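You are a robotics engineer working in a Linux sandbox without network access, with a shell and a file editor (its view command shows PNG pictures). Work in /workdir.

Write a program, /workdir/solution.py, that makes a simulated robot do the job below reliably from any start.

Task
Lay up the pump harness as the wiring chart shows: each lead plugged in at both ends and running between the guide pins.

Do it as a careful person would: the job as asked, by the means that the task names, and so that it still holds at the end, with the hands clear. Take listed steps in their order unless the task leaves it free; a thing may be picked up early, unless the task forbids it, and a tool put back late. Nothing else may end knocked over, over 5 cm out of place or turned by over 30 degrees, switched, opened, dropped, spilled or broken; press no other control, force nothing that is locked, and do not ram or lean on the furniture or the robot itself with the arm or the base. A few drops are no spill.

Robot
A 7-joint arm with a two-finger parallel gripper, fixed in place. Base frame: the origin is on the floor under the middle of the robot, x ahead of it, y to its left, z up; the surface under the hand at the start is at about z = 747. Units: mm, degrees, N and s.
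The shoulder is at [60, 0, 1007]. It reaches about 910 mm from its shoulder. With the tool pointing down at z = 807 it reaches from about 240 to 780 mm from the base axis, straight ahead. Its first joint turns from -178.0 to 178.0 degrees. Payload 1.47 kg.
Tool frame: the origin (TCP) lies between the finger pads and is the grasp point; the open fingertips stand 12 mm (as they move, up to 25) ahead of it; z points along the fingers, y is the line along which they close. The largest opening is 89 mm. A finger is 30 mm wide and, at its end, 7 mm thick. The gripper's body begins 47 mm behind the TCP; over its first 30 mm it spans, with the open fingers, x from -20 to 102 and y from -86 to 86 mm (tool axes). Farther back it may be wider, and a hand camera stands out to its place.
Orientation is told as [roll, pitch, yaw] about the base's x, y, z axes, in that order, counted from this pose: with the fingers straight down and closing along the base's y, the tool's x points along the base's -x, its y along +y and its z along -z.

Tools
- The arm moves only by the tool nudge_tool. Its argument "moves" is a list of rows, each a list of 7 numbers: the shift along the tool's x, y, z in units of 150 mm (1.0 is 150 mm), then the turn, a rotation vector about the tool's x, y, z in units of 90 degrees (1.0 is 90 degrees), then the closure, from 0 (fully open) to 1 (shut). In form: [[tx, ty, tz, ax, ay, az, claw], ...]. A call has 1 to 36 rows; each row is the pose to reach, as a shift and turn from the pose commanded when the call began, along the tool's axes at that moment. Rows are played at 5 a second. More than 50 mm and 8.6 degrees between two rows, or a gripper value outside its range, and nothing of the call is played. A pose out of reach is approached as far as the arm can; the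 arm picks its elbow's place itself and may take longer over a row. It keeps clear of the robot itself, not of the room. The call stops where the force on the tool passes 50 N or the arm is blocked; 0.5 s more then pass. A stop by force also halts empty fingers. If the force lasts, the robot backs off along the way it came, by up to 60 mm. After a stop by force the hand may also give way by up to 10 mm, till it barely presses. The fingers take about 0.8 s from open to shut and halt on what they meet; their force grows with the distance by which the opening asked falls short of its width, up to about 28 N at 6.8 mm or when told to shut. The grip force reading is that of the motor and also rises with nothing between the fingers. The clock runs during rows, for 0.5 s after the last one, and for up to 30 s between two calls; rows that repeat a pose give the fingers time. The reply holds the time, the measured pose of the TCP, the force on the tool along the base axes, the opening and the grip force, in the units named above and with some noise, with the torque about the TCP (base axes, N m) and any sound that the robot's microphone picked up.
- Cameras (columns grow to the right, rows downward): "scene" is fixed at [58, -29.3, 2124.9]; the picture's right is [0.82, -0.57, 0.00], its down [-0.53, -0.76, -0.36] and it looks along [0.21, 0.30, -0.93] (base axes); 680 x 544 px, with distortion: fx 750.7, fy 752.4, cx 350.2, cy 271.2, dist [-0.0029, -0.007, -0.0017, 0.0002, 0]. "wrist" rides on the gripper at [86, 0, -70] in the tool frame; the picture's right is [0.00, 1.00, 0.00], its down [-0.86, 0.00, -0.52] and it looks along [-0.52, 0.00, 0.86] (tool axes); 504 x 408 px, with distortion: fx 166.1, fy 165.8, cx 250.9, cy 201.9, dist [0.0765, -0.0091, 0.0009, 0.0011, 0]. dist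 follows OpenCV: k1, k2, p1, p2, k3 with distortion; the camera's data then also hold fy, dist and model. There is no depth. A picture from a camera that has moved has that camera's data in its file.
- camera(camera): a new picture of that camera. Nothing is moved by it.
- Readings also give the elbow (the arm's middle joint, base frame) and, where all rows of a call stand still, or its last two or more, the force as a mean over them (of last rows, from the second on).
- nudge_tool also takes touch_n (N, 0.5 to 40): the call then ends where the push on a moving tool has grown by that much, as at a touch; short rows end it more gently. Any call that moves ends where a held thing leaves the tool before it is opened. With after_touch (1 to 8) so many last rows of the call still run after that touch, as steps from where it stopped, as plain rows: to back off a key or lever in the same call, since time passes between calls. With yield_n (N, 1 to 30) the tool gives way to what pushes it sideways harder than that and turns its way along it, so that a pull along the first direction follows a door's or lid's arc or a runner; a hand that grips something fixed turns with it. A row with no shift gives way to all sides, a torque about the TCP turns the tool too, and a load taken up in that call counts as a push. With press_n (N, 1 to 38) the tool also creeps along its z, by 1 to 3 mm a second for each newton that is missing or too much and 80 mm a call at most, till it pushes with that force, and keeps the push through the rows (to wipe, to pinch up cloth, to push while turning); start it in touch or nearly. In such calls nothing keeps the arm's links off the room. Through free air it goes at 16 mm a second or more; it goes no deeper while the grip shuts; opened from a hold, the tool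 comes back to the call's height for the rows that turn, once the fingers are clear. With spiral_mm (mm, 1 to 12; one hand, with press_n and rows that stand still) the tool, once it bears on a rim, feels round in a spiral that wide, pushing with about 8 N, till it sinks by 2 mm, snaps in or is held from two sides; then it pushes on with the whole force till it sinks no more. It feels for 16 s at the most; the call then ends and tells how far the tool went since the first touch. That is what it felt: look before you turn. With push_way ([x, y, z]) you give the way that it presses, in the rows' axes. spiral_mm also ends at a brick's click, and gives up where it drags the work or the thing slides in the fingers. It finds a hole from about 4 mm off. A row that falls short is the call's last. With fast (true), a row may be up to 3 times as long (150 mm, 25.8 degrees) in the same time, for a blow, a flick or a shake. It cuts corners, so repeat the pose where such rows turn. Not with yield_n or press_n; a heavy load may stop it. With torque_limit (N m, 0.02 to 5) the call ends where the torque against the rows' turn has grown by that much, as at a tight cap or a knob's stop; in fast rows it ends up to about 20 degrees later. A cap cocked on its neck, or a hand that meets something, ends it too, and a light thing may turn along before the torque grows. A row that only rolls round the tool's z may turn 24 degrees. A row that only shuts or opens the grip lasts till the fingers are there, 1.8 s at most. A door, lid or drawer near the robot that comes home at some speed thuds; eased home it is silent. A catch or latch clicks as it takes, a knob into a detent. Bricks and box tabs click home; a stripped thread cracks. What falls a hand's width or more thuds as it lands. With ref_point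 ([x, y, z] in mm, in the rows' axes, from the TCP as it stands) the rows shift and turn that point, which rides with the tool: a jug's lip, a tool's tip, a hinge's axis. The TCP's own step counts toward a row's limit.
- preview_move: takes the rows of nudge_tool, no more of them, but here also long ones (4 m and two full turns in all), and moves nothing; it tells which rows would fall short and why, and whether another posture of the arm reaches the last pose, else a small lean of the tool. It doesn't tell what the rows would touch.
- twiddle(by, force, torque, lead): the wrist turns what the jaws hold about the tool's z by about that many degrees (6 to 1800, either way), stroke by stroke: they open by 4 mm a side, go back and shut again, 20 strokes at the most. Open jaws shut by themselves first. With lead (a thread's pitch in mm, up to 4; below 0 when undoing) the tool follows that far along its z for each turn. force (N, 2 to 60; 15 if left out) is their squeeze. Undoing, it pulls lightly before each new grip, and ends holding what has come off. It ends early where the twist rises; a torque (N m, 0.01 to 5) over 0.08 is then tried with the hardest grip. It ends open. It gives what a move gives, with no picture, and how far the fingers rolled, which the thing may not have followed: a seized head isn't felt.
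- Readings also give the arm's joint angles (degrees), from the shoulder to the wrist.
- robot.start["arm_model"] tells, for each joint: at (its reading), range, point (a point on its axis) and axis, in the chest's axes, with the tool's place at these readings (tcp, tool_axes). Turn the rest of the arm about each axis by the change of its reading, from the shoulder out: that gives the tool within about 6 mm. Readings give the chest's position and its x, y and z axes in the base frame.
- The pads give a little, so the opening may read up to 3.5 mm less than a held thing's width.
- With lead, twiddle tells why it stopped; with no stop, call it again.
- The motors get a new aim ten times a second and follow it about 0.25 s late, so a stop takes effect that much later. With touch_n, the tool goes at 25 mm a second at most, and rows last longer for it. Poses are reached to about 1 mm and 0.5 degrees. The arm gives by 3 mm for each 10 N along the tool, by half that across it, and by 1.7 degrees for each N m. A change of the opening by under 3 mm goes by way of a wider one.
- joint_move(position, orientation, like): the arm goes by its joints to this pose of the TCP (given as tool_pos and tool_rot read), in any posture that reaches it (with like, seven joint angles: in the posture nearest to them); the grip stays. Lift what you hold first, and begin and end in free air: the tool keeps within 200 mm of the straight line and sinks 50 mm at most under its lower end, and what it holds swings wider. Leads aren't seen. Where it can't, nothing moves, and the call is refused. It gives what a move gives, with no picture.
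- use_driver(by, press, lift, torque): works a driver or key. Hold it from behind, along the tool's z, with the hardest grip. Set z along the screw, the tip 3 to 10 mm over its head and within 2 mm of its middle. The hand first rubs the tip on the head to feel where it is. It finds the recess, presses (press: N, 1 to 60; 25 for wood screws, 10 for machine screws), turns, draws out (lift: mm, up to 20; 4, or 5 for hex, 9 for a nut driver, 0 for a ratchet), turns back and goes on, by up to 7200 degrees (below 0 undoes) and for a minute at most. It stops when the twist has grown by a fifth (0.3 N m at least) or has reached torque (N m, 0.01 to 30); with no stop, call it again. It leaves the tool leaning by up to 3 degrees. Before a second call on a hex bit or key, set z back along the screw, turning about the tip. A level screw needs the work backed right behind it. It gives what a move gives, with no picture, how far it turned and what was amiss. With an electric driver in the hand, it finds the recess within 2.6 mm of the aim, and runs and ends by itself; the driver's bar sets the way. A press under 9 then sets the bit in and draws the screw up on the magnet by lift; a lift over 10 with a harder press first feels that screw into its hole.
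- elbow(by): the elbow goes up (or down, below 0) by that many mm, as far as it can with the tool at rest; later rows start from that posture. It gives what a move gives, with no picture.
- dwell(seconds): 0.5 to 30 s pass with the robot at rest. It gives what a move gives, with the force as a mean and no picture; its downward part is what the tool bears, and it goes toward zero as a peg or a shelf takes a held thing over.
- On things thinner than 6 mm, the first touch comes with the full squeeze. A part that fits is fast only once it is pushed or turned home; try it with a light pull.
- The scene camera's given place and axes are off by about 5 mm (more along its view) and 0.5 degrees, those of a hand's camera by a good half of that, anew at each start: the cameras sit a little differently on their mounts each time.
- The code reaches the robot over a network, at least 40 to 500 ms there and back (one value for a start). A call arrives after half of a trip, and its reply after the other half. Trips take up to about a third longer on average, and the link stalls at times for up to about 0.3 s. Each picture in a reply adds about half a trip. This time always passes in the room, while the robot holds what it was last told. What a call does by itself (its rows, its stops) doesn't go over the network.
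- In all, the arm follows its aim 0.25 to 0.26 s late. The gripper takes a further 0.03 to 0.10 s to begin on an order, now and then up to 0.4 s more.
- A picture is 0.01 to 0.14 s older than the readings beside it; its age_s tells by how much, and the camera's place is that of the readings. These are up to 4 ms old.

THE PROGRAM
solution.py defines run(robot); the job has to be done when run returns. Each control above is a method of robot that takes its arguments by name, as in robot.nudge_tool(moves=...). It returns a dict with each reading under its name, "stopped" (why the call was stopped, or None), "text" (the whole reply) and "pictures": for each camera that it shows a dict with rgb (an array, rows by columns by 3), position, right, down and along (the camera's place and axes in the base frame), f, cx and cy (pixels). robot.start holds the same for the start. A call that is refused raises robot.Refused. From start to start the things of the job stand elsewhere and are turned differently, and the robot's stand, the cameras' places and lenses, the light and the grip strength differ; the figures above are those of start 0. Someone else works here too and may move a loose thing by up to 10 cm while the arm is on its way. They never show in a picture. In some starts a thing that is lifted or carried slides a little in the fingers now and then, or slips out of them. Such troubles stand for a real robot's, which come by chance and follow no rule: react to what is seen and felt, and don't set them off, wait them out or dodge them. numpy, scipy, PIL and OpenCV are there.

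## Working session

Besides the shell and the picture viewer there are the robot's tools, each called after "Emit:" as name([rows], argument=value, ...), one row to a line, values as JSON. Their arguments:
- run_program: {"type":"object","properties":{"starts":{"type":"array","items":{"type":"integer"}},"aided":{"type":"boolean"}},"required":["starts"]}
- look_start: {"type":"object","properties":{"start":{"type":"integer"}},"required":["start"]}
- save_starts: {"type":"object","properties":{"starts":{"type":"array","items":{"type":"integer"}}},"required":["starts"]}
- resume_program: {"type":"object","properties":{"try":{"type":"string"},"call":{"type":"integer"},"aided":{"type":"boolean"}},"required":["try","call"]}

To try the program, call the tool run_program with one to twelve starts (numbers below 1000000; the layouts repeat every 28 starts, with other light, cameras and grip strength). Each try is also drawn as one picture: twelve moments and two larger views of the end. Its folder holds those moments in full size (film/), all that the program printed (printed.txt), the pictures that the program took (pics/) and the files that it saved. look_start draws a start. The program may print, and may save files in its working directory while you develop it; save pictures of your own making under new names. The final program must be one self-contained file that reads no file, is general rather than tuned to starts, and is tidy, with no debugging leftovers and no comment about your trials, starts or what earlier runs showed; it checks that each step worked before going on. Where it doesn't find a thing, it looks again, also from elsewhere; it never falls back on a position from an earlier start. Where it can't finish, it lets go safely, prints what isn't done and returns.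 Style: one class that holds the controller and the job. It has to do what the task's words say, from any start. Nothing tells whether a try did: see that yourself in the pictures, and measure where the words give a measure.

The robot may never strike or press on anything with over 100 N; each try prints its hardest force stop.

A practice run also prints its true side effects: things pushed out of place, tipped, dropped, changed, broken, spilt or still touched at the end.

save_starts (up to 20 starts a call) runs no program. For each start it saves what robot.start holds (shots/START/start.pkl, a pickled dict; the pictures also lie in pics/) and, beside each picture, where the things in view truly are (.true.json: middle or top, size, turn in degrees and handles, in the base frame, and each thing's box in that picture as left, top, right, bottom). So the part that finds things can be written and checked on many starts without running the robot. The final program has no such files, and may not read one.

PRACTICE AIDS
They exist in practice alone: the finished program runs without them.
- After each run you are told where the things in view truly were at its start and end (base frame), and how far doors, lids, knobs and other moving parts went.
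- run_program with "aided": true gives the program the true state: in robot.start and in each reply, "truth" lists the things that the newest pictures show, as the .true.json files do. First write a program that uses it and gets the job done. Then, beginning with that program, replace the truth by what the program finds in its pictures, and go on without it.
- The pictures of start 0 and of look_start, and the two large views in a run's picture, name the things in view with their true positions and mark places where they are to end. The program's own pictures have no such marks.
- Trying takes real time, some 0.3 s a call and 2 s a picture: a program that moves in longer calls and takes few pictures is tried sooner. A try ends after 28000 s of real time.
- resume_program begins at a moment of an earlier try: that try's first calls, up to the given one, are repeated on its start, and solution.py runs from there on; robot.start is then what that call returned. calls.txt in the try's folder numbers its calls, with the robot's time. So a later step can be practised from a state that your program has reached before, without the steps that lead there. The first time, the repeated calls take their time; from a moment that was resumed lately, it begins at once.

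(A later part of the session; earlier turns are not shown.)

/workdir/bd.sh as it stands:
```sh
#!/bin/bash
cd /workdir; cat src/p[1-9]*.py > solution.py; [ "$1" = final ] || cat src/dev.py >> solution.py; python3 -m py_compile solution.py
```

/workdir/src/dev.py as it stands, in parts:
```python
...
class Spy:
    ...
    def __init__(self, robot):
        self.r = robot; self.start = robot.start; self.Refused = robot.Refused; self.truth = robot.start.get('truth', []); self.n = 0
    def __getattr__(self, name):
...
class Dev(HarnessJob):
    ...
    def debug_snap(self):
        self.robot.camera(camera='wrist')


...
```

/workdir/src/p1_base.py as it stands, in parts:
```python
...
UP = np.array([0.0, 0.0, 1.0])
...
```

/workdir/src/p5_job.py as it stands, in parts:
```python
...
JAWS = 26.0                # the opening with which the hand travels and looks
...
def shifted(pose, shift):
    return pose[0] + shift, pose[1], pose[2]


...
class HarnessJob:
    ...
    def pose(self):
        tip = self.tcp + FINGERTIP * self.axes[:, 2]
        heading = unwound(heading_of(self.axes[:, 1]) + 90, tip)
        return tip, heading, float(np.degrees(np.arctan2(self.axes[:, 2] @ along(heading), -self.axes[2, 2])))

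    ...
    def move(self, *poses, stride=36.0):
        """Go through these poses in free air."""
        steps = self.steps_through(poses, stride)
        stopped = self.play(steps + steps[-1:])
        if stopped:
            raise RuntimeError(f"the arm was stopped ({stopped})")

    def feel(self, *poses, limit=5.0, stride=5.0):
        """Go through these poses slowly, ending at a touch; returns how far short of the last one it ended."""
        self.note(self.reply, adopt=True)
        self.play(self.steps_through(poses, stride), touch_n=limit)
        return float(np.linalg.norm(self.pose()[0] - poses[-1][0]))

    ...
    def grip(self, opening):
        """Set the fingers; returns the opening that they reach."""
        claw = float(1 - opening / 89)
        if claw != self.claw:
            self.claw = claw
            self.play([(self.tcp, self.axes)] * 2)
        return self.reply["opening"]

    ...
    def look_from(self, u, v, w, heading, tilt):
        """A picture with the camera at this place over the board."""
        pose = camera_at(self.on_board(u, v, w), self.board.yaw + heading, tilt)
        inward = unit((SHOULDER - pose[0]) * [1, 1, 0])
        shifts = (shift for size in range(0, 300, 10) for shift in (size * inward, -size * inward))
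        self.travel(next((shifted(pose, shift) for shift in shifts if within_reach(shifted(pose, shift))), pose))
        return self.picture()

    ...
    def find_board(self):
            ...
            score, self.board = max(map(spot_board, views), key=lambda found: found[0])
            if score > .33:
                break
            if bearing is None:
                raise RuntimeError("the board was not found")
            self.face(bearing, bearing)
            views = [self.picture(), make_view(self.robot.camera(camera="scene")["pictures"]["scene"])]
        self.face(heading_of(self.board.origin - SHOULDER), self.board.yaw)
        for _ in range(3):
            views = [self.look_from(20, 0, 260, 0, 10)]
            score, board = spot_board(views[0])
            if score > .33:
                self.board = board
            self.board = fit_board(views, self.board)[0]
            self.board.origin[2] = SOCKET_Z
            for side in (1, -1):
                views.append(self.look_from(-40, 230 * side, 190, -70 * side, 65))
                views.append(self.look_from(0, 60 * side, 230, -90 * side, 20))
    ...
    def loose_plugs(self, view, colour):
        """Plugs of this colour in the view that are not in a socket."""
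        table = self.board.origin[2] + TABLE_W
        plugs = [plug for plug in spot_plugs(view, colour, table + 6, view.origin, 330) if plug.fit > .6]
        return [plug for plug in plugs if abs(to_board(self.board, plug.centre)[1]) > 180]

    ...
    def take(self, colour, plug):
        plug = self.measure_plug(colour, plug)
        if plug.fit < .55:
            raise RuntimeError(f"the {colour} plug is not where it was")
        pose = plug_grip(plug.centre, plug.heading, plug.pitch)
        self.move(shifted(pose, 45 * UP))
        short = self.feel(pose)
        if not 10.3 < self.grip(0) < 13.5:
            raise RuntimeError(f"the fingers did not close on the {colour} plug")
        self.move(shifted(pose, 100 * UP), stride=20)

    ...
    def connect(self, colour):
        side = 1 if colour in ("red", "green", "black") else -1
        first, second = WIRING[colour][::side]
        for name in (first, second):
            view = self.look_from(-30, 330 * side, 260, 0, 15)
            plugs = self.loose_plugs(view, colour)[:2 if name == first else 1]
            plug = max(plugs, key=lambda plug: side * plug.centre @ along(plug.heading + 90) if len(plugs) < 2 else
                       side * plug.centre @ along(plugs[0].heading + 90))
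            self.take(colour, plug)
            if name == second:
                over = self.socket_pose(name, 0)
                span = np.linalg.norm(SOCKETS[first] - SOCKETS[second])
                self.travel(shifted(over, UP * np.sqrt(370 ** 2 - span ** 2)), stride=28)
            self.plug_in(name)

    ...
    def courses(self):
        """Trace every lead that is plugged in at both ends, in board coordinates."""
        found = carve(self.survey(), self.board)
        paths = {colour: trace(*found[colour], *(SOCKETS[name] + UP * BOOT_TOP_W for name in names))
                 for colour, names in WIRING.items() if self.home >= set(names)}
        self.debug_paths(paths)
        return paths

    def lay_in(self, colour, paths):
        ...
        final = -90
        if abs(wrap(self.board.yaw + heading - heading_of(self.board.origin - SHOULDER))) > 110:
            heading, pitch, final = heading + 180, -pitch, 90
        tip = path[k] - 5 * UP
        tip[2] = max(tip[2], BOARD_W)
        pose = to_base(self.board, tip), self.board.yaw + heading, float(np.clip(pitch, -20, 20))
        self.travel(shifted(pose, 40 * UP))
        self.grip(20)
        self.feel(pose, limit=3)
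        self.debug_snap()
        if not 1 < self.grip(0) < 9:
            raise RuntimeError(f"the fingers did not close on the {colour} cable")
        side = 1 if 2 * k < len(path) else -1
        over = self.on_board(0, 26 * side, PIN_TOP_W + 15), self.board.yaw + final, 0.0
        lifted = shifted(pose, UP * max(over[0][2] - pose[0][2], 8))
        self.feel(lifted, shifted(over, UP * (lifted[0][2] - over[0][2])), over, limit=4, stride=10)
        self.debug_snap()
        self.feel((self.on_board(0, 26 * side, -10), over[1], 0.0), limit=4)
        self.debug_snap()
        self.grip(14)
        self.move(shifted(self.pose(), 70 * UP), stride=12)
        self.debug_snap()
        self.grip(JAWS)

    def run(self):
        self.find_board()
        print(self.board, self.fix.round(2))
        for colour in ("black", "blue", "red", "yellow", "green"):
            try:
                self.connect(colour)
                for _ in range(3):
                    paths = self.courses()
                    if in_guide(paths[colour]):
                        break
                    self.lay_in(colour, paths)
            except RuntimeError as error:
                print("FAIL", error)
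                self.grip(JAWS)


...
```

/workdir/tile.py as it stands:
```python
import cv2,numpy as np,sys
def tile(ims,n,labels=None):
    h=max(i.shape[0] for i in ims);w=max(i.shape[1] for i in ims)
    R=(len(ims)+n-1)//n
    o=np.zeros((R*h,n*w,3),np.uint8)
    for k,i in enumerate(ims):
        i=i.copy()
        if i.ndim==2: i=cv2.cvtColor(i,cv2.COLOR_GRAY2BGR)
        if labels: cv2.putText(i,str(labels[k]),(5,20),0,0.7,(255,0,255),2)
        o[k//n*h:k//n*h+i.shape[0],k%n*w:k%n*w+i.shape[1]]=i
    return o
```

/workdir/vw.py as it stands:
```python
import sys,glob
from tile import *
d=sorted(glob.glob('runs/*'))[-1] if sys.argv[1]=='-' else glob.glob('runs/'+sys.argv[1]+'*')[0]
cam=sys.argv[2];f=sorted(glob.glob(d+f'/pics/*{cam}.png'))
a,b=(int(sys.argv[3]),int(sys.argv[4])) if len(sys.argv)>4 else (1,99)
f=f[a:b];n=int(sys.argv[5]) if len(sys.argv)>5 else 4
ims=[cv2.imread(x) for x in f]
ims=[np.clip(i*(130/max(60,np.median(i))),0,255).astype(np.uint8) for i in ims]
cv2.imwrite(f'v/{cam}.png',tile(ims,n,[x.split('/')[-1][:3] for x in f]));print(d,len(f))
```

Emit:
run_program(starts=[4], aided=true)

```text
start 4: the program crashed; ended at 8 s after 5 calls; force stops 0; side effects: none; picture: runs/013_start4/film.png
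truly, at the start (base frame, mm): red harness lead middle [444.0, 287.0, 743.0]; red harness plug middle [311.0, 285.0, 746.0], turned -80.0 degrees; red harness plug middle [318.0, 241.0, 746.0], turned -80.0 degrees; blue harness lead middle [506.0, -259.0, 743.0]; blue harness plug middle [369.0, -265.0, 746.0], turned -67.0 degrees; blue harness plug middle [387.0, -305.0, 746.0], turned -67.0 degrees; yellow harness lead middle [585.0, -416.0, 743.0]; yellow harness plug middle [459.0, -371.0, 746.0], turned -100.0 degrees; yellow harness plug middle [452.0, -415.0, 746.0], turned -100.0 degrees; green harness lead middle [555.0, 395.0, 743.0]; green harness plug middle [424.0, 369.0, 746.0], turned -69.0 degrees; green harness plug middle [439.0, 328.0, 746.0], turned -69.0 degrees; black harness lead middle [436.0, 175.0, 743.0]; black harness plug middle [302.0, 182.0, 746.0], turned -83.0 degrees; black harness plug middle [307.0, 138.0, 746.0], turned -83.0 degrees
truly, at the end (base frame, mm): red harness lead middle [444.0, 287.0, 743.0]; red harness plug middle [311.0, 285.0, 746.0], turned -80.0 degrees; red harness plug middle [318.0, 241.0, 746.0], turned -80.0 degrees; blue harness lead middle [506.0, -259.0, 743.0]; blue harness plug middle [369.0, -265.0, 746.0], turned -67.0 degrees; blue harness plug middle [387.0, -305.0, 746.0], turned -67.0 degrees; yellow harness lead middle [585.0, -416.0, 743.0]; yellow harness plug middle [459.0, -371.0, 746.0], turned -100.0 degrees; yellow harness plug middle [452.0, -415.0, 746.0], turned -100.0 degrees; green harness lead middle [555.0, 395.0, 743.0]; green harness plug middle [424.0, 369.0, 746.0], turned -69.0 degrees; green harness plug middle [439.0, 328.0, 746.0], turned -69.0 degrees; black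 harness lead middle [436.0, 175.0, 743.0]; black harness plug middle [302.0, 182.0, 746.0], turned -83.0 degrees; black harness plug middle [307.0, 138.0, 746.0], turned -83.0 degrees; wiring chart middle [811.0, 17.0, 873.0], turned -89.0 degrees
  . 1 2s nudge 2  P: [385.3, 68.2, 1058.2];F: [0.2, 0.0, 0.3];mean force: [0.27, -0.1, 0.0];op: 26.2;elbow: [59.3, -192.4, 1231.3] [79, -48, -45, 127, -31, 91, -136]
  . 2 3s nudge 3  P: [385.1, 68.1, 1124.3];F: [-0.2, -0.6, 0.4];op: 26.2;elbow: [61.5, -175.7, 1246.5] [80, -44, -41, 115, -28, 100, -138]
  . 3 6s joint 0  P: [388.1, -37.6, 1110.3];F: [-0.5, -0.1, -0.3];op: 26.2;elbow: [-31.1, 9.7, 1290.3] [-6, -28, 0, 120, 0, 88, -5]
  . 4 8s nudge 6  P: [426.2, -46.7, 948.8];F: [0.4, 0.1, -0.6];op: 26.2;elbow: [-20.1, 8.6, 1296.4] [-6, -26, -2, 148, 0, 48, -7]
Traceback (most recent call last):
  File "solution.py", line 773, in run
    Dev(Spy(robot)).run()
    ~~~~~~~~~~~~~~~~~~~^^
  File "solution.py", line 717, in run
    self.find_board()
    ~~~~~~~~~~~~~~~^^
  File "solution.py", line 565, in find_board
    views = [self.look_from(20, 0, 260, 0, 10)]
             ~~~~~~~~~~~~~~^^^^^^^^^^^^^^^^^^^
  File "solution.py", line 541, in look_from
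    return self.picture()
           ~~~~~~~~~~~~^^
  File "solution.py", line 532, in picture
    picture = self.robot.camera(camera="wrist")["pictures"]["wrist"]
              ~~~~~~~~~~~~~~~~~^^^^^^^^^^^^^^^^
  File "solution.py", line 747, in call
    self.truth = rep.get('truth', []); self.pic = getattr(self, 'pic', 0) + 1
                                                  ~~~~~~~~~~~~~~~~~~~~~~~~^~~
TypeError: unsupported operand type(s) for +: 'function' and 'int'
```

```bash
cd /workdir; sed -i "s/self.pic = getattr(self, 'pic', 0) + 1/self.pic += 1/; s/; self.n = 0$/; self.n = self.pic = 0/" src/dev.py; ./bd.sh; wc -l solution.py
```

```text
773 solution.py
```

Emit:
run_program(starts=[4], aided=true)

```text
start 4: the program crashed; ended at 245 s after 124 calls; force stops 0; side effects: none; picture: runs/014_start4/film.png
truly, at the start (base frame, mm): red harness lead middle [444.0, 287.0, 743.0]; red harness plug middle [311.0, 285.0, 746.0], turned -80.0 degrees; red harness plug middle [318.0, 241.0, 746.0], turned -80.0 degrees; blue harness lead middle [506.0, -259.0, 743.0]; blue harness plug middle [369.0, -265.0, 746.0], turned -67.0 degrees; blue harness plug middle [387.0, -305.0, 746.0], turned -67.0 degrees; yellow harness lead middle [585.0, -416.0, 743.0]; yellow harness plug middle [459.0, -371.0, 746.0], turned -100.0 degrees; yellow harness plug middle [452.0, -415.0, 746.0], turned -100.0 degrees; green harness lead middle [555.0, 395.0, 743.0]; green harness plug middle [424.0, 369.0, 746.0], turned -69.0 degrees; green harness plug middle [439.0, 328.0, 746.0], turned -69.0 degrees; black harness lead middle [436.0, 175.0, 743.0]; black harness plug middle [302.0, 182.0, 746.0], turned -83.0 degrees; black harness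 plug middle [307.0, 138.0, 746.0], turned -83.0 degrees
truly, at the end (base frame, mm): red harness lead middle [444.0, 287.0, 743.0]; red harness plug middle [311.0, 285.0, 746.0], turned -80.0 degrees; red harness plug middle [318.0, 241.0, 746.0], turned -80.0 degrees; blue harness lead middle [517.0, -166.0, 791.0]; blue harness plug middle [363.0, -248.0, 747.0], turned 103.0 degrees; blue harness plug middle [551.0, -186.0, 786.0], turned -5.0 degrees; yellow harness lead middle [585.0, -416.0, 743.0]; yellow harness plug middle [459.0, -371.0, 746.0], turned -100.0 degrees; yellow harness plug middle [452.0, -415.0, 746.0], turned -100.0 degrees; green harness lead middle [555.0, 395.0, 743.0]; green harness plug middle [424.0, 369.0, 746.0], turned -69.0 degrees; green harness plug middle [439.0, 328.0, 746.0], turned -69.0 degrees; black harness lead middle [464.0, -37.0, 804.0]; black harness plug middle [475.0, -184.0, 785.0], turned -50.0 degrees; black harness plug middle [399.0, 86.0, 786.0], turned -175.0 degrees
-98, -107, 43, -7, 110, -111]
  . 113 229s nudge 25  P: [380.9, -379.6, 943.3];F: [0.2, 1.0, 0.3];op: 25.9;elbow: [30.4, -96.7, 1289.0] [40, -17, -91, 123, -7, 47, -47]
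  . pic 35 wrist
  . 115 232s nudge 10  P: [366.4, -317.5, 857.4];F: [0.1, -0.4, -0.5];op: 25.9;elbow: [65.9, -129.7, 1276.9] [71, -20, -110, 125, -32, 58, -35]
  . pic 36 wrist
  . 117 233s nudge 4  P: [372.7, -244.1, 847.3];F: [-0.1, -0.3, 0.5];op: 25.9;elbow: [77.3, -77.3, 1294.9] [64, -11, -97, 135, -23, 53, -32]
  . pic 37 wrist
PLUG blue fit 0.96 at [ 362.9 -246.3  745.9] h 15 p 0 ERR along 0.4 side 1.6 z -1.1 head 2 tilt 87
PLUG blue fit 0.91 at [ 362.2 -247.3  745.9] h 13 p 0 ERR along -0.6 side 0.8 z -1.1 head -0 tilt 87
PLUG blue fit 0.96 at [ 363.2 -247.5  747.2] h 12 p 10 ERR along 0.3 side 0.4 z 0.2 head -1 tilt 87
  . 119 235s nudge 2  P: [372.0, -245.0, 812.6];F: [-0.1, 1.4, -0.4];op: 25.9;elbow: [80.9, -113.7, 1278.4] [76, -18, -110, 136, -32, 50, -24]
  . 120 237s nudge 9 {'touch_n': 5.0} P: [371.9, -245.7, 781.0];F: [-0.4, -0.3, 1.2];op: 25.9;elbow: [85.1, -140.8, 1265.8];stopped in row 8: the force on the tool changed by as much as was asked; the commanded pose now lies on the row's line, as far along as the tool got [82, -23, -118, 136, -39, 47, -19]
  . 121 238s nudge 2  P: [371.9, -245.7, 781.0];F: [0.5, 0.0, -0.2];mean force: [-0.24, 0.13, -0.1];op: 0.0;elbow: [85.1, -140.8, 1265.8] [82, -23, -118, 136, -39, 47, -18]
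FAIL the fingers did not close on the blue plug
  . 122 240s nudge 2  P: [372.0, -245.7, 781.0];F: [0.1, 0.2, 0.2];mean force: [0.27, -0.02, -0.07];op: 25.8;elbow: [89.6, -143.2, 1265.5] [83, -23, -118, 136, -40, 48, -18]
  . 123 245s nudge 22  P: [384.0, 280.8, 942.8];F: [1.0, -0.1, 0.0];op: 25.8;elbow: [52.0, -12.2, 1303.7] [48, -13, -3, 138, -16, 46, 56]
  . pic 38 wrist
Traceback (most recent call last):
  File "solution.py", line 773, in run
    Dev(Spy(robot)).run()
    ~~~~~~~~~~~~~~~~~~~^^
  File "solution.py", line 721, in run
    self.connect(colour)
    ~~~~~~~~~~~~^^^^^^^^
  File "solution.py", line 656, in connect
    plug = max(plugs, key=lambda plug: side * plug.centre @ along(plug.heading + 90) if len(plugs) < 2 else
ValueError: max() iterable argument is empty
```

```bash
cd /workdir; cat > pr.sh <<'E'
#!/bin/bash
d=$(ls -d runs/${1}* | tail -1); echo $d
sed 's/;elbow: \[[^]]*\]//; s/; the commanded pose[^[]*/ /; s/the force on the tool changed by as much as was asked/TOUCH/; s/;mean force[^;]*//' $d/printed.txt | cut -c1-260
E
./pr.sh | head -150; python3 vw.py - wrist 8 32 5
```

```text
runs/014_start4
  . 1 2s nudge 2  P: [385.3, 68.2, 1058.2];F: [0.2, 0.0, 0.3];op: 26.2 [79, -48, -45, 127, -31, 91, -136]
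  . 2 3s nudge 3  P: [385.2, 67.5, 1124.1];F: [-0.2, -0.6, 0.4];op: 26.2 [80, -44, -41, 115, -28, 100, -138]
  . 3 6s joint 0  P: [387.7, -37.8, 1109.7];F: [-0.4, -0.1, -0.4];op: 26.2 [-6, -28, 0, 120, 0, 88, -5]
  . 4 8s nudge 6  P: [425.4, -46.7, 949.4];F: [0.4, 0.1, -0.7];op: 26.2 [-6, -26, -2, 148, 0, 48, -6]
  . pic 1 wrist
  . 6 13s nudge 19  P: [442.3, 153.3, 855.2];F: [0.6, 0.0, 0.0];op: 26.2 [-64, -63, 107, 126, -1, 60, 110]
  . pic 2 wrist
  . 8 17s nudge 15  P: [472.6, 67.2, 908.3];F: [0.7, -0.1, -0.5];op: 26.2 [-72, -29, 85, 129, 11, 58, 95]
  . pic 3 wrist
  . 10 24s nudge 34  P: [444.7, -254.0, 855.7];F: [0.8, 0.0, 0.6];op: 26.2 [66, -81, -102, 103, -17, 78, -99]
  . pic 4 wrist
  . 12 28s nudge 15  P: [473.9, -167.0, 907.4];F: [0.2, 0.3, 0.6];op: 26.2 [75, -52, -89, 117, -35, 73, -88]
  . pic 5 wrist
namespace(origin=array([475.36117924, -49.7997777 , 773.3973671 ]), yaw=-0.027026023327788404) [-0.11  0.16 -0.3   0.09 -0.91 -1.23]
  . 14 33s nudge 20  P: [382.3, 280.8, 943.6];F: [0.0, -1.3, -1.2];op: 26.2 [52, -14, -6, 138, -17, 46, 57]
  . pic 6 wrist
  . 16 36s nudge 10  P: [284.2, 205.6, 859.0];F: [-0.4, 0.0, 0.3];op: 26.2 [56, -17, -17, 152, 1, 53, 33]
  . pic 7 wrist
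  . 18 37s nudge 4  P: [316.8, 138.3, 848.1];F: [0.2, 0.2, 0.6];op: 26.2 [51, -18, -26, 154, -5, 52, 24]
  . pic 8 wrist
PLUG black fit 0.93 at [307.5 137.8 745.9] h 7 p 0 ERR along 0.4 side -0.2 z -0.1 head -0 tilt 90
PLUG black fit 0.96 at [306.9 138.  745.9] h 6 p 0 ERR along -0.1 side 0.0 z -0.1 head -1 tilt 90
PLUG black fit 1.00 at [306.4 138.1 745.7] h 8 p 8 ERR along -0.6 side 0.2 z -0.3 head 1 tilt 90
  . 20 39s nudge 2  P: [316.4, 138.4, 813.9];F: [-0.2, -0.1, -0.6];op: 26.2 [52, -12, -26, 156, -3, 45, 22]
  . 21 41s nudge 10 {'touch_n': 5.0} P: [317.4, 139.8, 767.8];F: [-0.2, 0.1, -0.1];op: 26.2 [53, -2, -27, 156, 4, 35, 17]
  . 22 43s nudge 2  P: [317.5, 140.0, 768.0];F: [-0.1, -0.6, -0.3];op: 12.0 [53, -2, -27, 156, 4, 35, 17]
  . 23 45s nudge 7  P: [316.7, 140.0, 868.0];F: [0.0, 0.6, -0.3];op: 12.0 [52, -21, -25, 152, -6, 57, 26]
  . 24 51s nudge 29  P: [394.0, 143.5, 849.4];F: [-0.1, 0.2, -1.7];op: 12.0 [27, 42, 30, 109, -54, 116, 167]
  . 25 55s nudge 15 {'touch_n': 5.0} P: [397.5, 107.1, 811.4];F: [0.1, 0.0, 0.1];op: 12.0 [25, 43, 27, 114, -56, 110, 170]
  . 26 56s nudge 1 {'touch_n': 5.0} P: [397.3, 107.3, 810.6];F: [0.3, 0.7, -0.6];op: 12.0 [25, 43, 27, 114, -56, 109, 170]
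  . 27 60s nudge 3 {'press_n': 20} P: [396.8, 108.4, 794.5];F: [0.4, -0.2, 0.8];op: 12.0;the tool went since the first touch: [-0.1, 1.7, -8.0];heard: snap;stopped in row 3: it sank and bears again, or is held from two sides [28, 49, 24, 110, -56, 112, 172]
  . 28 62s nudge 2  P: [396.8, 108.4, 794.5];F: [0.0, 0.0, -0.1];op: 26.0 [28, 49, 24, 110, -56, 112, 172]
  . 29 63s nudge 3  P: [392.5, 148.0, 801.1];F: [-0.5, 0.3, 0.8];op: 26.0 [32, 51, 25, 103, -54, 116, 170]
  . 30 68s nudge 25  P: [381.0, 279.9, 944.2];F: [0.1, -1.1, -0.4];op: 26.0 [35, -14, 10, 139, -12, 45, 52]
  . pic 9 wrist
  . 32 72s nudge 14  P: [351.6, 227.9, 858.9];F: [0.1, -1.0, 0.3];op: 26.0 [30, -7, 3, 144, 14, 47, 65]
  . pic 10 wrist
  . 34 74s nudge 4  P: [324.2, 158.8, 848.7];F: [-1.4, -0.4, -0.6];op: 26.0 [26, -17, -1, 156, 13, 46, 58]
  . pic 11 wrist
PLUG black fit 0.93 at [316.6 165.8 745.9] h -41 p 0 ERR along -1.0 side -2.5 z -3.1 head 5 tilt 79
PLUG black fit 0.66 at [318.2 166.  745.9] h -36 p 0 ERR along -0.0 side -1.3 z -3.1 head 10 tilt 79
PLUG black fit 0.81 at [319.3 166.1 750.4] h -34 p 17 ERR along 0.7 side -0.5 z 1.4 head 12 tilt 79
  . 36 76s nudge 5  P: [321.6, 164.6, 819.9];F: [0.1, 0.4, -0.4];op: 26.0 [24, -17, 12, 163, -4, 32, 73]
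  . 37 78s nudge 10 {'touch_n': 5.0} P: [322.8, 164.2, 774.0];F: [-1.0, -0.1, 0.2];op: 26.0 [19, -6, 15, 163, -14, 21, 81]
  . 38 80s nudge 2  P: [322.5, 163.9, 774.0];F: [0.3, 0.4, 0.1];op: 12.3 [19, -6, 15, 163, -14, 21, 81]
  . 39 82s nudge 7  P: [322.4, 165.4, 875.3];F: [-0.2, -0.3, 0.1];op: 12.3 [25, -26, 12, 159, -2, 45, 70]
  . 40 88s nudge 28  P: [474.6, -205.4, 1038.8];F: [0.2, 0.3, -0.7];op: 12.3 [80, -93, -78, 88, -12, 98, -80]
  . 41 90s nudge 9  P: [471.7, -240.9, 851.4];F: [0.0, -0.1, -0.7];op: 12.3 [83, -101, -93, 78, -22, 102, -98]
  . 42 94s nudge 15 {'touch_n': 5.0} P: [472.8, -206.6, 812.5];F: [0.4, -0.5, 0.2];op: 12.3 [80, -101, -99, 85, -21, 95, -101]
  . 43 95s nudge 1 {'touch_n': 5.0} P: [473.4, -207.3, 809.2];F: [-0.1, 0.0, 0.1];op: 12.3 [81, -101, -99, 84, -22, 95, -102]
  . 44 98s nudge 3 {'press_n': 20} P: [472.9, -208.6, 795.7];F: [0.7, 0.2, 0.9];op: 12.3;the tool went since the first touch: [-0.2, -2.3, -7.7];heard: snap;stopped in row 3: it sank and bears again, or is held from two sides [83, -104, -100, 80, -20, 98, -103
  . 45 100s nudge 2  P: [472.9, -208.6, 795.6];F: [-0.5, -0.2, 0.4];op: 25.9 [83, -104, -100, 80, -20, 98, -103]
  . 46 101s nudge 3  P: [469.0, -248.3, 803.1];F: [0.5, 0.5, -0.5];op: 25.9 [88, -100, -102, 69, -16, 105, -107]
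  . 47 105s nudge 15  P: [405.7, -167.0, 919.0];F: [-0.3, 0.2, 0.9];op: 25.9 [62, -66, -81, 123, -34, 82, -88]
  . pic 12 wrist
  . 49 107s nudge 7  P: [544.5, -167.5, 919.9];F: [0.1, 0.0, -0.2];op: 25.9 [91, -65, -93, 97, -34, 82, -87]
  . pic 13 wrist
  . 51 114s nudge 33  P: [546.6, 67.1, 919.1];F: [1.3, 0.2, 0.5];op: 25.9 [40, 15, -21, 110, -26, 69, 121]
  . pic 14 wrist
  . 53 116s nudge 7  P: [405.3, 68.1, 920.0];F: [-0.2, 0.5, 0.7];op: 25.9 [44, -9, -16, 136, -31, 72, 134]
  . pic 15 wrist
PATHS {'black': (354, [[4.0, 47.0]], False)}
grasp [  3.4 108.  -90.2  12.2] [  3. -19.  52.] 177
  . 55 120s nudge 8  P: [478.2, -64.7, 884.0];F: [0.6, 0.2, -0.5];op: 25.9 [35, -4, -38, 135, -19, 48, 100]
  . 56 121s nudge 2  P: [477.6, -64.1, 884.2];F: [0.3, 0.2, 0.5];op: 20.0 [35, -4, -38, 135, -19, 48, 100]
  . 57 123s nudge 8 {'touch_n': 3} P: [479.2, -62.9, 845.1];F: [-0.2, 0.4, -0.8];op: 20.0 [34, 3, -38, 137, -16, 41, 98]
  . pic 16 wrist
  . 59 125s nudge 2  P: [479.1, -62.9, 845.1];F: [-0.5, 0.6, -0.8];op: 3.6 [34, 3, -38, 137, -16, 41, 98]
  . 60 126s nudge 5 {'touch_n': 4} P: [475.5, -75.4, 849.0];F: [0.7, 0.2, -0.4];op: 3.6 [30, 2, -40, 137, 2, 42, 79]
  . pic 17 wrist
  . 62 130s nudge 13 {'touch_n': 4} P: [475.2, -76.0, 788.3];F: [-0.7, 0.2, 0.8];op: 3.6 [27, 12, -37, 139, 14, 32, 70]
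  . pic 18 wrist
  . 64 131s nudge 2  P: [475.1, -76.0, 788.3];F: [-0.4, -0.1, -0.8];op: 13.5 [27, 12, -37, 139, 14, 32, 70]
  . 65 133s nudge 7  P: [475.8, -75.8, 857.7];F: [0.3, 0.1, -0.7];op: 13.5 [30, 0, -40, 136, 0, 43, 79]
  . pic 19 wrist
  . 67 135s nudge 2  P: [475.9, -75.8, 857.8];F: [0.5, -0.1, -0.4];op: 25.4 [30, 0, -40, 136, 0, 43, 79]
  . 68 138s nudge 11  P: [405.0, 67.2, 919.7];F: [0.9, -0.6, -0.1];op: 25.4 [38, -9, -10, 136, -30, 71, 133]
  . pic 20 wrist
  . 70 140s nudge 7  P: [545.0, 67.1, 918.7];F: [0.4, 0.4, 0.7];op: 25.4 [33, 14, -13, 110, -28, 70, 122]
  . pic 21 wrist
  . 72 147s nudge 33  P: [544.7, -168.1, 919.0];F: [-0.1, 0.0, 0.5];op: 25.4 [92, -61, -96, 97, -30, 80, -90]
  . pic 22 wrist
  . 74 150s nudge 7  P: [404.5, -166.1, 918.6];F: [0.7, -0.3, 0.4];op: 25.4 [61, -62, -82, 124, -31, 80, -92]
  . pic 23 wrist
PATHS {'black': (354, [[1.0, 26.0]], False)}
grasp [  3.1 109.  -90.    7.1] [ -0. -20.  30.] 177
  . 76 159s nudge 36  P: [475.3, -66.9, 861.9];F: [0.8, 0.7, -0.4];op: 25.4 [13, -1, -19, 137, -10, 44, 91]
  . 77 160s nudge 2  P: [475.4, -66.9, 862.6];F: [0.0, -0.1, -1.2];op: 19.7 [13, -1, -19, 137, -10, 44, 91]
  . 78 162s nudge 8 {'touch_n': 3} P: [475.2, -66.8, 822.7];F: [0.2, -0.2, -1.0];op: 19.7 [12, 4, -19, 139, -9, 36, 91]
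  . pic 24 wrist
  . 80 164s nudge 2  P: [475.2, -66.6, 822.7];F: [0.4, 0.2, 0.4];op: 3.3 [12, 4, -19, 139, -9, 36, 91]
  . 81 166s nudge 6 {'touch_n': 4} P: [475.5, -75.6, 849.2];F: [0.2, -0.2, -0.1];op: 3.3 [10, 1, -21, 137, 1, 42, 79]
  . pic 25 wrist
  . 83 169s nudge 13 {'touch_n': 4} P: [475.5, -75.9, 788.7];F: [0.3, -0.8, 0.6];op: 3.3 [9, 10, -19, 139, 6, 32, 75]
  . pic 26 wrist
  . 85 171s nudge 2  P: [475.4, -75.8, 788.8];F: [0.4, -0.6, -0.6];op: 14.2 [9, 10, -19, 139, 6, 32, 75]
  . 86 173s nudge 7  P: [475.7, -74.8, 858.6];F: [0.4, 0.6, -0.4];op: 14.2 [10, 0, -20, 136, 0, 44, 80]
  . pic 27 wrist
  . 88 174s nudge 2  P: [475.7, -74.9, 858.5];F: [-0.9, -0.3, -0.3];op: 26.6 [10, 0, -20, 136, 0, 44, 80]
  . 89 177s nudge 11  P: [404.3, 68.7, 919.4];F: [-0.1, -0.5, 0.4];op: 26.6 [22, -9, 6, 136, -28, 70, 131]
  . pic 28 wrist
  . 91 179s nudge 7  P: [545.2, 68.3, 919.0];F: [0.8, 0.1, 0.1];op: 26.6 [18, 14, 2, 109, -31, 71, 125]
  . pic 29 wrist
  . 93 186s nudge 33  P: [544.9, -167.8, 918.9];F: [0.2, -0.4, -0.4];op: 26.6 [94, -51, -104, 98, -19, 76, -98]
  . pic 30 wrist
  . 95 189s nudge 7  P: [405.0, -166.3, 918.7];F: [0.6, 0.0, 0.4];op: 26.6 [58, -45, -86, 125, -17, 73, -104]
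  . pic 31 wrist
PATHS {'black': (352, [[-0.0, 22.0]], True)}
  . 97 194s nudge 19  P: [380.3, -379.5, 942.9];F: [-0.1, 0.3, 0.8];op: 26.6 [40, -16, -90, 124, -5, 46, -48]
  . pic 32 wrist
  . 99 197s nudge 11  P: [399.6, -374.4, 857.9];F: [-0.3, -0.6, 1.1];op: 26.6 [84, -31, -121, 111, -39, 64, -41]
  . pic 33 wrist
  . 101 199s nudge 4  P: [394.9, -301.1, 847.5];F: [0.6, 0.6, -0.5];op: 26.6 [78, -23, -113, 124, -36, 58, -36]
  . pic 34 wrist
PLUG blue fit 0.97 at [ 386.4 -305.   745.9] h 22 p 0 ERR along -0.6 side 0.3 z -0.1 head -1 tilt 90
PLUG blue fit 0.96 at [ 386.2 -305.3  745.9] h 23 p 0 ERR along -0.8 side 0.0 z -0.1 head 0 tilt 90
PLUG blue fit 0.98 at [ 386.6 -305.1  746.4] h 21 p 9 ERR along -0.4 side 0.0 z 0.4 head -2 tilt 90
  . 103 200s nudge 2  P: [395.1, -301.7, 812.1];F: [0.1, 0.6, -0.4];op: 26.6 [83, -27, -119, 125, -41, 55, -32]
  . 104 203s nudge 9 {'touch_n': 5.0} P: [395.6, -301.2, 768.4];F: [0.5, 0.2, 0.2];op: 26.6 [88, -33, -125, 125, -48, 51, -27]
  . 105 204s nudge 2  P: [395.5, -301.2, 768.4];F: [0.2, -0.2, -0.3];op: 11.8 [88, -33, -125, 125, -48, 51, -27]
  . 106 206s nudge 7  P: [396.0, -301.1, 868.3];F: [0.7, 0.2, -0.6];op: 11.8 [76, -20, -110, 124, -32, 60, -38]
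  . 107 212s nudge 26  P: [545.1, -240.4, 851.0];F: [0.6, 1.8, -0.1];op: 11.8 [101, -91, -105, 59, -7, 102, -106]
  . 108 216s nudge 15 {'touch_n': 5.0} P: [549.5, -207.7, 811.7];F: [0.3, 0.1, -0.6];op: 11.8 [99, -93, -108, 67, -8, 95, -109]
  . 109 217s nudge 1 {'touch_n': 5.0} P: [548.9, -207.6, 809.6];F: [-0.6, 0.3, -0.3];op: 11.8 [99, -93, -108, 67, -8, 95, -109]
  . 110 221s nudge 3 {'press_n': 20} P: [548.5, -208.7, 793.9];F: [0.3, 0.1, 1.4];op: 11.8;the tool went since the first touch: [-0.2, -1.8, -7.9];heard: snap;stopped in row 3: it sank and bears again, or is held from two sides [102, -97, -108, 60, -7, 99, -11
  . 111 222s nudge 2  P: [548.5, -208.7, 793.9];F: [0.0, -0.4, -0.2];op: 25.9 [102, -97, -108, 60, -7, 99, -111]
  . 112 223s nudge 3  P: [544.6, -248.4, 801.0];F: [-0.2, 0.5, -0.6];op: 25.9 [108, -98, -107, 43, -7, 110, -111]
  . 113 229s nudge 25  P: [380.9, -379.6, 943.3];F: [0.2, 1.0, 0.3];op: 25.9 [40, -17, -91, 123, -7, 47, -47]
  . pic 35 wrist
  . 115 232s nudge 10  P: [366.4, -317.5, 857.4];F: [0.1, -0.4, -0.5];op: 25.9 [71, -20, -110, 125, -32, 58, -35]
  . pic 36 wrist
  . 117 233s nudge 4  P: [372.7, -244.1, 847.3];F: [-0.1, -0.3, 0.5];op: 25.9 [64, -11, -97, 135, -23, 53, -32]
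  . pic 37 wrist
PLUG blue fit 0.96 at [ 362.9 -246.3  745.9] h 15 p 0 ERR along 0.4 side 1.6 z -1.1 head 2 tilt 87
PLUG blue fit 0.91 at [ 362.2 -247.3  745.9] h 13 p 0 ERR along -0.6 side 0.8 z -1.1 head -0 tilt 87
PLUG blue fit 0.96 at [ 363.2 -247.5  747.2] h 12 p 10 ERR along 0.3 side 0.4 z 0.2 head -1 tilt 87
  . 119 235s nudge 2  P: [372.0, -245.0, 812.6];F: [-0.1, 1.4, -0.4];op: 25.9 [76, -18, -110, 136, -32, 50, -24]
  . 120 237s nudge 9 {'touch_n': 5.0} P: [371.9, -245.7, 781.0];F: [-0.4, -0.3, 1.2];op: 25.9;stopped in row 8: TOUCH [82, -23, -118, 136, -39, 47, -19]
  . 121 238s nudge 2  P: [371.9, -245.7, 781.0];F: [0.5, 0.0, -0.2];op: 0.0 [82, -23, -118, 136, -39, 47, -18]
FAIL the fingers did not close on the blue plug
  . 122 240s nudge 2  P: [372.0, -245.7, 781.0];F: [0.1, 0.2, 0.2];op: 25.8 [83, -23, -118, 136, -40, 48, -18]
  . 123 245s nudge 22  P: [384.0, 280.8, 942.8];F: [1.0, -0.1, 0.0];op: 25.8 [48, -13, -3, 138, -16, 46, 56]
  . pic 38 wrist
Traceback (most recent call last):
  File "solution.py", line 773, in run
runs/014_start4 24
```

View /workdir/v/wrist.png

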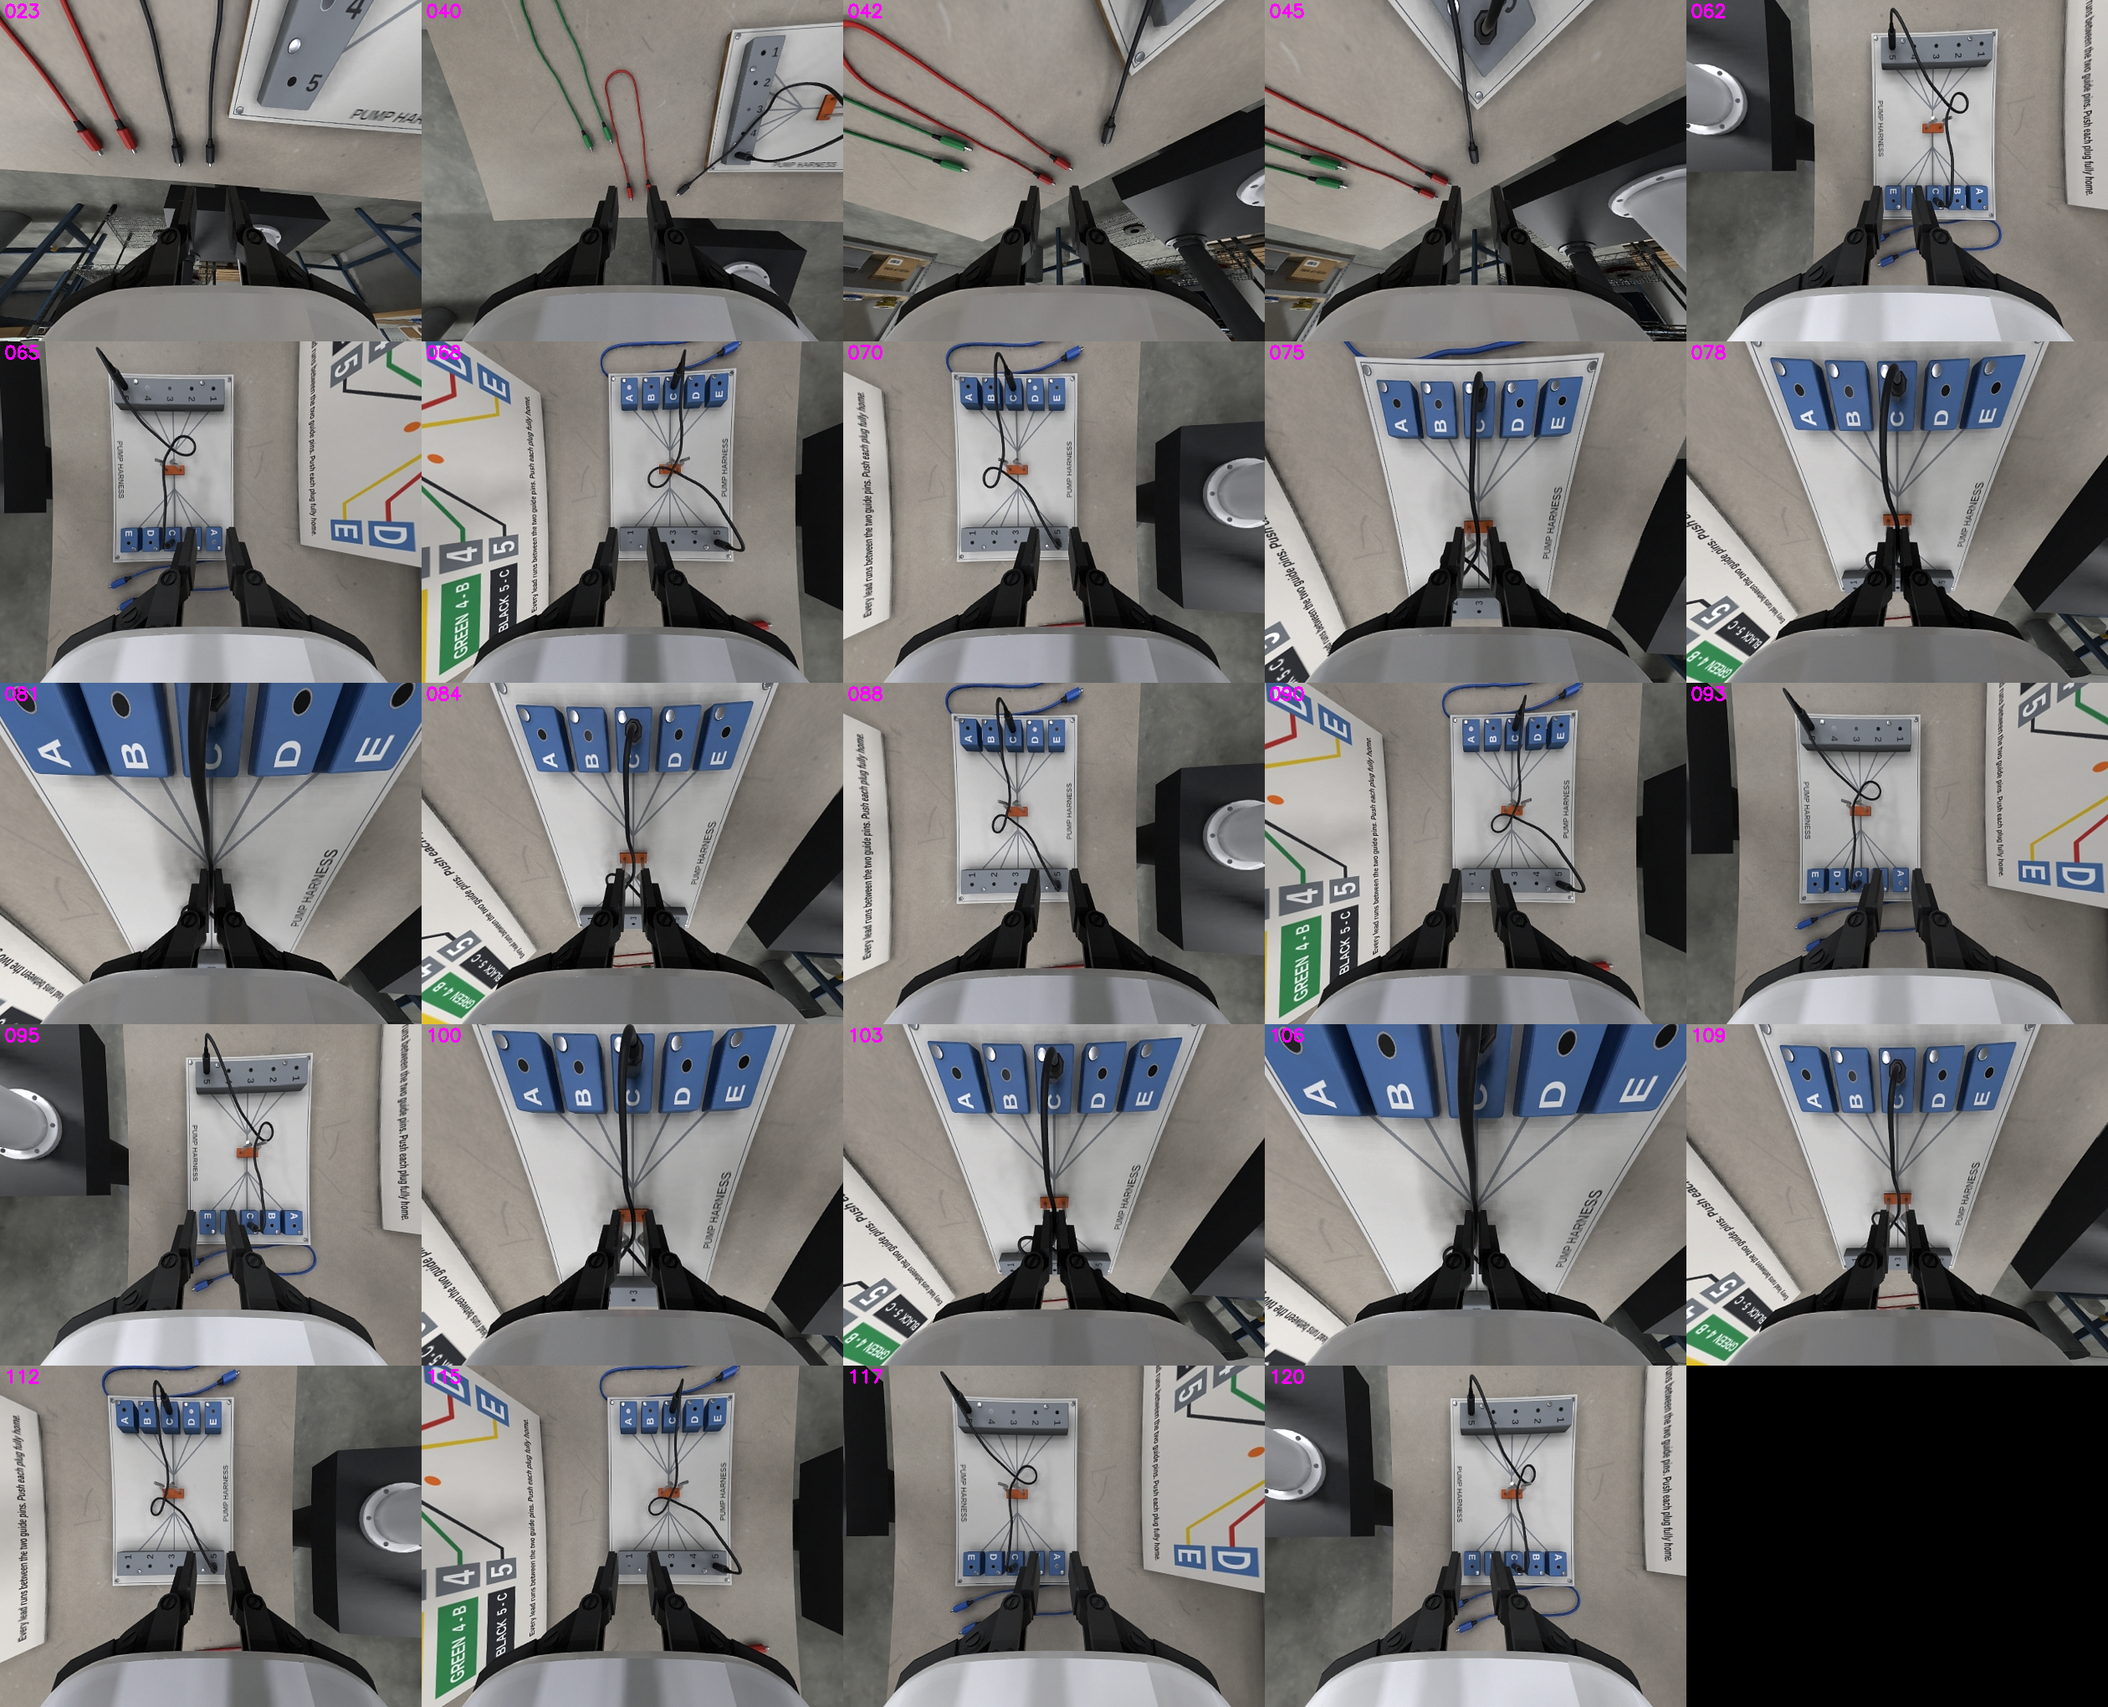

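```bash
cd /workdir; python3 - <<'E'
s=open('src/p5_job.py').read()
s=s.replace('''            view = self.look_from(-30, 330 * side, 260, 0, 15)
            plugs = self.loose_plugs(view, colour)[:2 if name == first else 1]
''','''            view = self.look_from(-190, 330 * side, 240, 0, 26)
            plugs = self.loose_plugs(view, colour)[:2 if name == first else 1]
            print([(p.centre.round(), round(p.fit, 2)) for p in plugs])
''')
s=s.replace('''        self.move(shifted(pose, 45 * UP))
        short = self.feel(pose)
''','''        self.grip(18)
        self.move(shifted(pose, 45 * UP))
        short = self.feel(pose)
''')
s=s.replace('for _ in range(3):\n                    paths','for _ in range(2):\n                    paths')
s=s.replace('''            except RuntimeError as error:
                print("FAIL", error)
                self.grip(JAWS)
''','''            except (RuntimeError, ValueError) as error:
                print("FAIL", error)
                self.grip(JAWS)
        self.courses()
''')
s=s.replace('''        self.feel(pose, limit=3)
        self.debug_snap()
''','''        self.feel(pose, limit=3)
''').replace('''stride=10)
        self.debug_snap()
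''','''stride=10)
''').replace('''stride=12)
        self.debug_snap()
''','''stride=12)
''').replace('''limit=4)
        self.debug_snap()
''','''limit=4)
''')
open('src/p5_job.py','w').write(s)
E
./bd.sh
```

```text
(no output)
```

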